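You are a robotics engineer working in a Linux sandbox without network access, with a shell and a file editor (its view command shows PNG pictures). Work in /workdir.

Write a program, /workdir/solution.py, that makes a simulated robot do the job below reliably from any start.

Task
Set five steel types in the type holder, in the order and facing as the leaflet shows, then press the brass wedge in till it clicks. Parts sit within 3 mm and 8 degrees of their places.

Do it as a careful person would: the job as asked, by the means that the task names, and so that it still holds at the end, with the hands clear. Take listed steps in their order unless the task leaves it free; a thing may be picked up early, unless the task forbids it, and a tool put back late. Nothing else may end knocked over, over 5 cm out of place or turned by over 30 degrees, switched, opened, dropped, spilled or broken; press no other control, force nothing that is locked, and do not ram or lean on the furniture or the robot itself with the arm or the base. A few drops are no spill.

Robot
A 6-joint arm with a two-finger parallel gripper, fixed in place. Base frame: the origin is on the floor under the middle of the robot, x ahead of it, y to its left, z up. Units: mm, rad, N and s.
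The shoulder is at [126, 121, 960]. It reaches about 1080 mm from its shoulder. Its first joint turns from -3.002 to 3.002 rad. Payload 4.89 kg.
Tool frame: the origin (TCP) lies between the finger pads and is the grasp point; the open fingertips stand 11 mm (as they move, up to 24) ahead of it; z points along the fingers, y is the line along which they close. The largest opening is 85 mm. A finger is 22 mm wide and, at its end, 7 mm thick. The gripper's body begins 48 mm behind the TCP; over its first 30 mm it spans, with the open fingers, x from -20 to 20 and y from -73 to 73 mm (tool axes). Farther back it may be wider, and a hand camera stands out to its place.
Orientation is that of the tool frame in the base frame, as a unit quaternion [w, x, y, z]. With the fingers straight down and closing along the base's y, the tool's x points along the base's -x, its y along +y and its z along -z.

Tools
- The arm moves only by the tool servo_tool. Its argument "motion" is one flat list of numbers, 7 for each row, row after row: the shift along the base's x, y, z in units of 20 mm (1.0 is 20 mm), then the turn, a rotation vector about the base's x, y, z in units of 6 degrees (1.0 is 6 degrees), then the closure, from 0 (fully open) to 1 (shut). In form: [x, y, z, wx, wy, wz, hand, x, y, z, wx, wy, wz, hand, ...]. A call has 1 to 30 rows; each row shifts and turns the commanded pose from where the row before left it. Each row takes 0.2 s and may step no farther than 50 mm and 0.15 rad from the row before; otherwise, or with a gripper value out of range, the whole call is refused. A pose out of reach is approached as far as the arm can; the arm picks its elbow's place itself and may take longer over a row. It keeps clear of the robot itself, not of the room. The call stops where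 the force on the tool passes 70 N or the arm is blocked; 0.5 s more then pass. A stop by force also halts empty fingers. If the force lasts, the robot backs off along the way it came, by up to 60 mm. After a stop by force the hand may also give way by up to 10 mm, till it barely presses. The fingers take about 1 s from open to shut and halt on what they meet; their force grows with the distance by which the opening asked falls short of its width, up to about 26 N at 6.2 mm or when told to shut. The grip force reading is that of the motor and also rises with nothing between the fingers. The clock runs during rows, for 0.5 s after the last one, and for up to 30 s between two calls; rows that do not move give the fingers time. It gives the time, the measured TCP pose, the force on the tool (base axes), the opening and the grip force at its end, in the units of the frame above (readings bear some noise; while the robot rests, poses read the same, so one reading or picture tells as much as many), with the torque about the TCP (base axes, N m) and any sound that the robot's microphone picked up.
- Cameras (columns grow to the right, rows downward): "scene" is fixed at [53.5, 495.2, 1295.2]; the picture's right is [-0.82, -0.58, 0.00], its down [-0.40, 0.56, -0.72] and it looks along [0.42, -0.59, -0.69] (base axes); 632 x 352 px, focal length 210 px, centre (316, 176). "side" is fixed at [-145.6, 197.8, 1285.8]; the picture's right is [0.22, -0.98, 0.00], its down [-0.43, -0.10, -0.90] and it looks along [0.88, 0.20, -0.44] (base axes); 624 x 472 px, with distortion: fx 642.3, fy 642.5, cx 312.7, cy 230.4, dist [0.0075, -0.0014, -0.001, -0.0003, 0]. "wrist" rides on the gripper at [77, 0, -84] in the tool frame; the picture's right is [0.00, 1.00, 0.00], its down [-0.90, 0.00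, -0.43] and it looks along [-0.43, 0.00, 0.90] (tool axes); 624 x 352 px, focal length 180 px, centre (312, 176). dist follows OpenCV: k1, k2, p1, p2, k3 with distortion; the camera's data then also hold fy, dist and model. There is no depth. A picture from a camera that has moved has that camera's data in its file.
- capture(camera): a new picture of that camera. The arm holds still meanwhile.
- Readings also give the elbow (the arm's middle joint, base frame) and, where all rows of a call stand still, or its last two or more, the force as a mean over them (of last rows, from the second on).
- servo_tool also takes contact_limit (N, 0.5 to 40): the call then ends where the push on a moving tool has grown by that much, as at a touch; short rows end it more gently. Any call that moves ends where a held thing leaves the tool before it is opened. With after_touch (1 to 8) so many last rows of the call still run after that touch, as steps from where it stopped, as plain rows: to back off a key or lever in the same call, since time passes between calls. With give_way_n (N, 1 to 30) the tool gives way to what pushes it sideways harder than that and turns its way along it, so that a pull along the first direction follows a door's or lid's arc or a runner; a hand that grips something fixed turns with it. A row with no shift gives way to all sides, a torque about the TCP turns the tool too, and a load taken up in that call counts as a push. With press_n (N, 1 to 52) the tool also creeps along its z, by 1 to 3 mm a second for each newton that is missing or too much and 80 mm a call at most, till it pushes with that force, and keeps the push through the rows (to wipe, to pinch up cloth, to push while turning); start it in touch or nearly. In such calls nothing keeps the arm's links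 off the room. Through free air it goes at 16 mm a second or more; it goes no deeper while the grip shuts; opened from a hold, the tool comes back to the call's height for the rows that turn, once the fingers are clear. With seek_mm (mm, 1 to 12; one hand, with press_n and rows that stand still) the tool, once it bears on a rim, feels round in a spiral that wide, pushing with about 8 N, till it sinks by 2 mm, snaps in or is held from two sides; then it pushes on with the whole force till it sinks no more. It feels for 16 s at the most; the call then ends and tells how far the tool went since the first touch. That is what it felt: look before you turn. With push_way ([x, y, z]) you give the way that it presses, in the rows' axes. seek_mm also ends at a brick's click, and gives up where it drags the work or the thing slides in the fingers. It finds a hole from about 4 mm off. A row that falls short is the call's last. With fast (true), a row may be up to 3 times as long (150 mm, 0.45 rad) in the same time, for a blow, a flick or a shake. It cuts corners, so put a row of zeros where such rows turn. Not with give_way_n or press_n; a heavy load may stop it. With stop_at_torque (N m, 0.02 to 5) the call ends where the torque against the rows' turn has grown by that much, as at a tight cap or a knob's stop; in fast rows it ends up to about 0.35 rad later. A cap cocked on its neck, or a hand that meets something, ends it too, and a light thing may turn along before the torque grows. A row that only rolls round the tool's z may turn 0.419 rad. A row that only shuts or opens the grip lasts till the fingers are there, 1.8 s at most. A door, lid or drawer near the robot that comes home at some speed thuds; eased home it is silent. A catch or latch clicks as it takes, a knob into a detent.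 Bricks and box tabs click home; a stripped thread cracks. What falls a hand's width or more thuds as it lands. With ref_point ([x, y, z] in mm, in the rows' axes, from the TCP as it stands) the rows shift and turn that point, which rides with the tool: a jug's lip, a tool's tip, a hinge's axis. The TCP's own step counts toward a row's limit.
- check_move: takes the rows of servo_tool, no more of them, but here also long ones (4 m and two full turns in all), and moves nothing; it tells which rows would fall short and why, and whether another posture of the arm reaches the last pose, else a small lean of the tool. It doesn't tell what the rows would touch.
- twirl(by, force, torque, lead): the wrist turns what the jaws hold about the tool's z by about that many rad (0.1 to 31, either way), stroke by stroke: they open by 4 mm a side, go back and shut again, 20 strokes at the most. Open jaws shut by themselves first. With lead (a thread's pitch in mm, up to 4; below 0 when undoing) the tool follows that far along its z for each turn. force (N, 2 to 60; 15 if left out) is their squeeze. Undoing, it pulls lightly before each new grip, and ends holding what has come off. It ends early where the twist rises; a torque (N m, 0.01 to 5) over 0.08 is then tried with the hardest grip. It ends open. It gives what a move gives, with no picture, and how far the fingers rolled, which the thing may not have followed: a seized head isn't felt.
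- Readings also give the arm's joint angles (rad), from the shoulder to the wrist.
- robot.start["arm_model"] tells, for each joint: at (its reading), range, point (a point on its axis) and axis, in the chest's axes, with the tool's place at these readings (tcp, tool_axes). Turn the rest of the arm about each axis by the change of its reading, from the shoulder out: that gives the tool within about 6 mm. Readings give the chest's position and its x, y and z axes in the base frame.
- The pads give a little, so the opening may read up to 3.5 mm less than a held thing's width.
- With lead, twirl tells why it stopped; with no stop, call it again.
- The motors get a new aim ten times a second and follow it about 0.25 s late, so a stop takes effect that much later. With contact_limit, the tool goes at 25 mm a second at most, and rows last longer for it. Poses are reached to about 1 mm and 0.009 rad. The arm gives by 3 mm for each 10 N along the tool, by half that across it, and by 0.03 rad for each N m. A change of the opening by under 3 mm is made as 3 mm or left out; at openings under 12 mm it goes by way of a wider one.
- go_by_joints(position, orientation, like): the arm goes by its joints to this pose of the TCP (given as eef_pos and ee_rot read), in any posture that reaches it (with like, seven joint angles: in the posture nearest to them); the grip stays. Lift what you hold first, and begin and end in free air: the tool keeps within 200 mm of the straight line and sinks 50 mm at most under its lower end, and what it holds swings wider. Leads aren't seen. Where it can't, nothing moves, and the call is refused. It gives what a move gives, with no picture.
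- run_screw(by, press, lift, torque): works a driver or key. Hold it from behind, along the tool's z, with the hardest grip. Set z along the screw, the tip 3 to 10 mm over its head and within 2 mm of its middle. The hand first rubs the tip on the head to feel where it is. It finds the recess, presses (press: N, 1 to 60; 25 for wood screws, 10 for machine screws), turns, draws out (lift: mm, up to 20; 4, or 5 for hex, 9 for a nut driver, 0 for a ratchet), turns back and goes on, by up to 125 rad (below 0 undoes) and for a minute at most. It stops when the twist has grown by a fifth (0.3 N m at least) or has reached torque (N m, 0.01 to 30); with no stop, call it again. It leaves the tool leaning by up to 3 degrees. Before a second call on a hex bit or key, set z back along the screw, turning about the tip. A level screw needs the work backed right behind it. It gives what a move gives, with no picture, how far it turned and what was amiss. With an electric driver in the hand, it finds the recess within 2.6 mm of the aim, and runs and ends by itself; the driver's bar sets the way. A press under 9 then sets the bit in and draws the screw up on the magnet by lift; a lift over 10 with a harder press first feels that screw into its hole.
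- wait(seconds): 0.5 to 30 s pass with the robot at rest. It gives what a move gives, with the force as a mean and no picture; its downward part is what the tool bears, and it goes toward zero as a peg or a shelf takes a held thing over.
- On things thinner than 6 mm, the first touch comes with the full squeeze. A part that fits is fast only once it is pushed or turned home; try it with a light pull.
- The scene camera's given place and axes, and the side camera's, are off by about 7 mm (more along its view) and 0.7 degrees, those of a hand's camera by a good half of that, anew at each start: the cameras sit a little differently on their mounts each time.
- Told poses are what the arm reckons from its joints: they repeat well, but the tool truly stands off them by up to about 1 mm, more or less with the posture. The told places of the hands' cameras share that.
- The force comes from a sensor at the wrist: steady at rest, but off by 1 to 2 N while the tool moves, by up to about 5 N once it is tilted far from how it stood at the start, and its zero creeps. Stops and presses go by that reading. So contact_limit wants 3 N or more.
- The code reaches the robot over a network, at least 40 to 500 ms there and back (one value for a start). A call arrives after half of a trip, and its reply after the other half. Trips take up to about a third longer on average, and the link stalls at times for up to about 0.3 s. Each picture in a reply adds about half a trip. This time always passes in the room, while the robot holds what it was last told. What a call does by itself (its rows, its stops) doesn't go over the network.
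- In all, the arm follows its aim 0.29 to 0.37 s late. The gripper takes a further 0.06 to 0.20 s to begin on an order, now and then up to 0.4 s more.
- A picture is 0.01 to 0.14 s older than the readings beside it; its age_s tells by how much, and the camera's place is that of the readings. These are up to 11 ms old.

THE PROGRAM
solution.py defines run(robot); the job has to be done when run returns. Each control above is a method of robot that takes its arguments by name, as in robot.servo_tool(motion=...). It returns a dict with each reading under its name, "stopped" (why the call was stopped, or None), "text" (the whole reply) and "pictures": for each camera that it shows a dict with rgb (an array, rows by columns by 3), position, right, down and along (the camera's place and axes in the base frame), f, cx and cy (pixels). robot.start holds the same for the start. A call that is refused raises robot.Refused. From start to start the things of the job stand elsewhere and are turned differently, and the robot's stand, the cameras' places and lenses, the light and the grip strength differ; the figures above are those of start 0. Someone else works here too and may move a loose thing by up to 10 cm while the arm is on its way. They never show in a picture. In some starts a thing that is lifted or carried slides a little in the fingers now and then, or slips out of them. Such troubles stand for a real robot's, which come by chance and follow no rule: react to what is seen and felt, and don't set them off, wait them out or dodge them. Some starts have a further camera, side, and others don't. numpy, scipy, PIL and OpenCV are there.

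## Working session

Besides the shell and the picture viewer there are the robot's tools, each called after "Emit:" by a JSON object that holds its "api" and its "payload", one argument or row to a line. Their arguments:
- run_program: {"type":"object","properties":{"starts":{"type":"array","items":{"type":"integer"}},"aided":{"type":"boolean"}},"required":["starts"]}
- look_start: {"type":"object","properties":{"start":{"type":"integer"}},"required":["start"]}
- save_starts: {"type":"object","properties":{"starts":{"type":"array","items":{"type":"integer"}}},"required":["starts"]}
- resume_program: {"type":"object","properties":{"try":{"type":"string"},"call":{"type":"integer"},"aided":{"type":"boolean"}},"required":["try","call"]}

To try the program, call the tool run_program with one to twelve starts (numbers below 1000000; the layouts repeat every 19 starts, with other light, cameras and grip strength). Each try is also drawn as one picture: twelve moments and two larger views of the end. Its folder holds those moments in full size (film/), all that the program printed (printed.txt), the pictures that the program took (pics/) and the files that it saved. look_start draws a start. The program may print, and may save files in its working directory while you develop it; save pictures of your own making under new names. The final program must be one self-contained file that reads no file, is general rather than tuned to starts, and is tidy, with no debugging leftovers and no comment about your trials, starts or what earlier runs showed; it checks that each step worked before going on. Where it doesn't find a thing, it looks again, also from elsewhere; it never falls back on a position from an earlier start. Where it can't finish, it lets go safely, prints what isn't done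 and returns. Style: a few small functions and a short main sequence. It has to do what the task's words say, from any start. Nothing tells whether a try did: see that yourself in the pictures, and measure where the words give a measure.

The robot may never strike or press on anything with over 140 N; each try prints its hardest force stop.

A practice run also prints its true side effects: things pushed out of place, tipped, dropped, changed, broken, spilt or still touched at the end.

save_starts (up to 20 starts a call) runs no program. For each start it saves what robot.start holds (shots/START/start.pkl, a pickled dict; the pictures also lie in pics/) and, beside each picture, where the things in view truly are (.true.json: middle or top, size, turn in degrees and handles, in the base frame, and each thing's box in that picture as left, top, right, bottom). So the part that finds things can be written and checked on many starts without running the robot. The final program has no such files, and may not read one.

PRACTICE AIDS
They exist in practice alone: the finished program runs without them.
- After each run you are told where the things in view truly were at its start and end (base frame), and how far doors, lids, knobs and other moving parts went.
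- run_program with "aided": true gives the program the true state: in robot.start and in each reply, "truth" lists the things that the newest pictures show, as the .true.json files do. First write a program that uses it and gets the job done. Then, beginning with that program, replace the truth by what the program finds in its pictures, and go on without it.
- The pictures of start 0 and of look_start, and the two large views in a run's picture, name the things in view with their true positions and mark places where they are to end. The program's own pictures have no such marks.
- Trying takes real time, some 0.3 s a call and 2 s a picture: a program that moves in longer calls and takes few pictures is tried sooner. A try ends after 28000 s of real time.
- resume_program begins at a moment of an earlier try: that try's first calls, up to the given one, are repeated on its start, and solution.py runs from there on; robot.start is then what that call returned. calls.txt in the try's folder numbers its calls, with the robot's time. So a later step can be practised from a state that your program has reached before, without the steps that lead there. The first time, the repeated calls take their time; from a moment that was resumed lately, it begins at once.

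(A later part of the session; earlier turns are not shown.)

View /workdir/v/leaf.png

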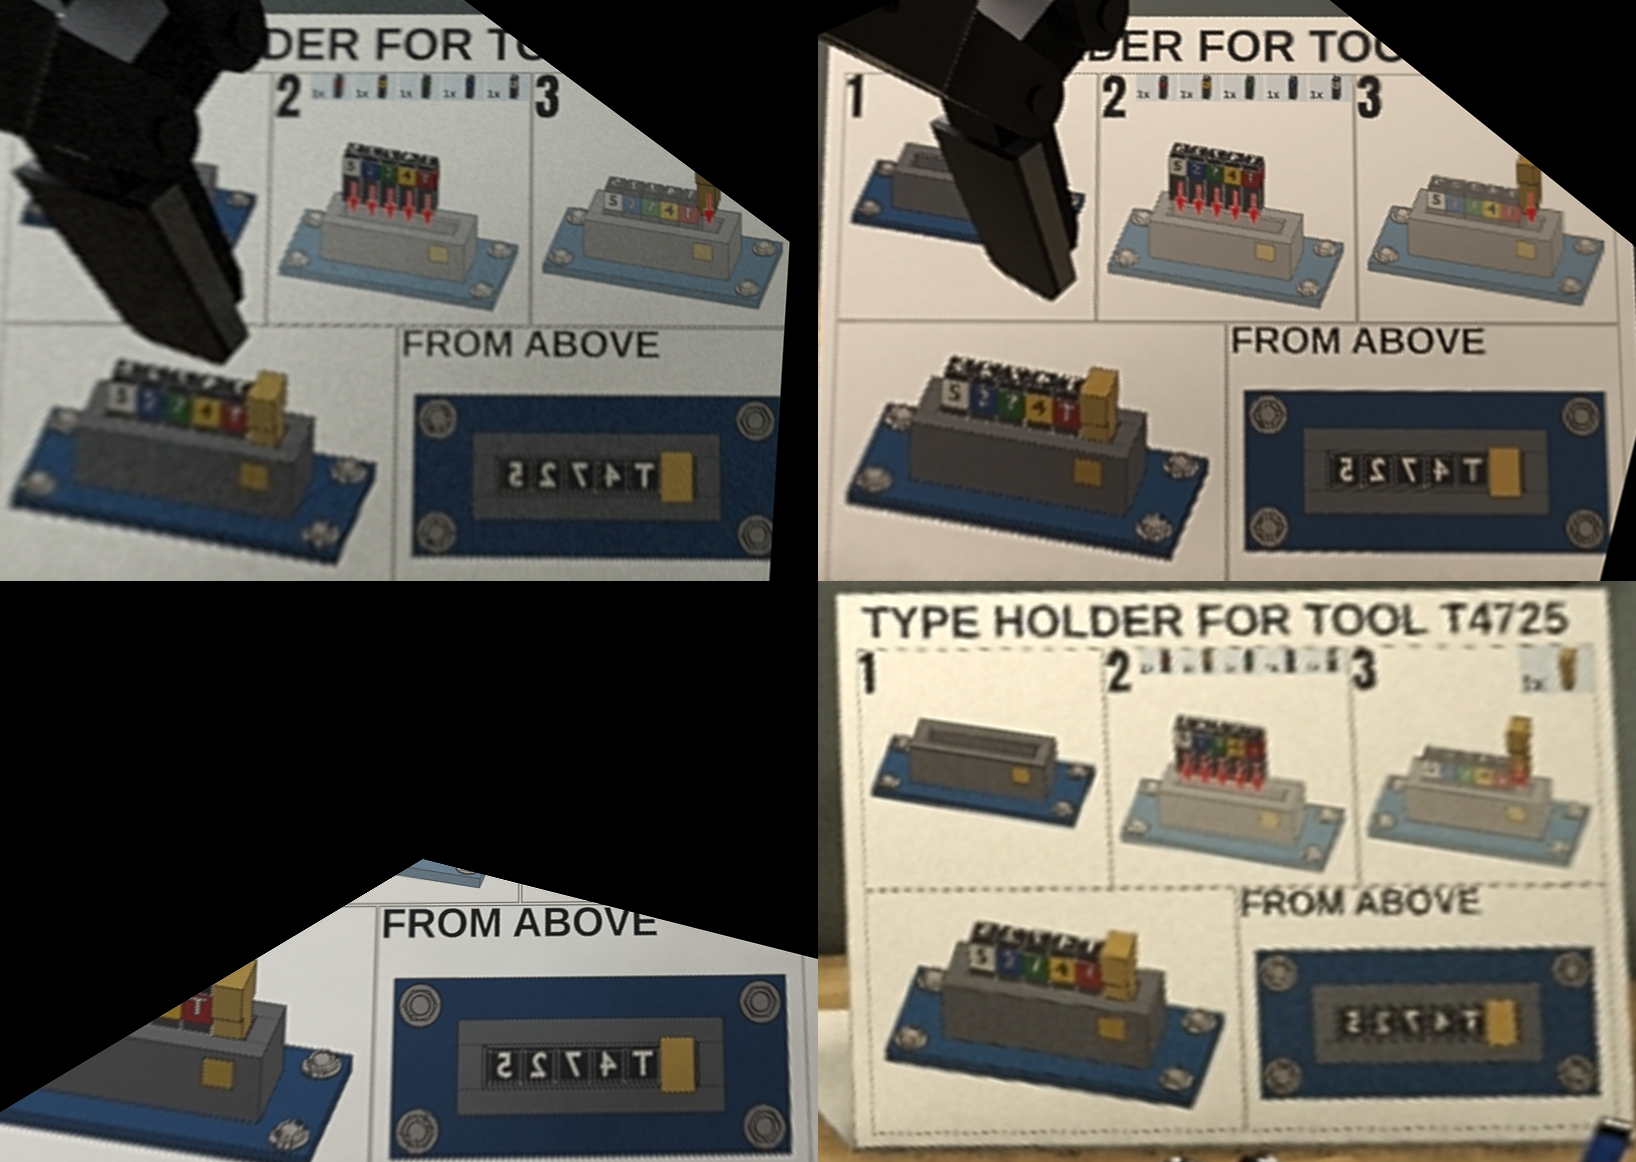

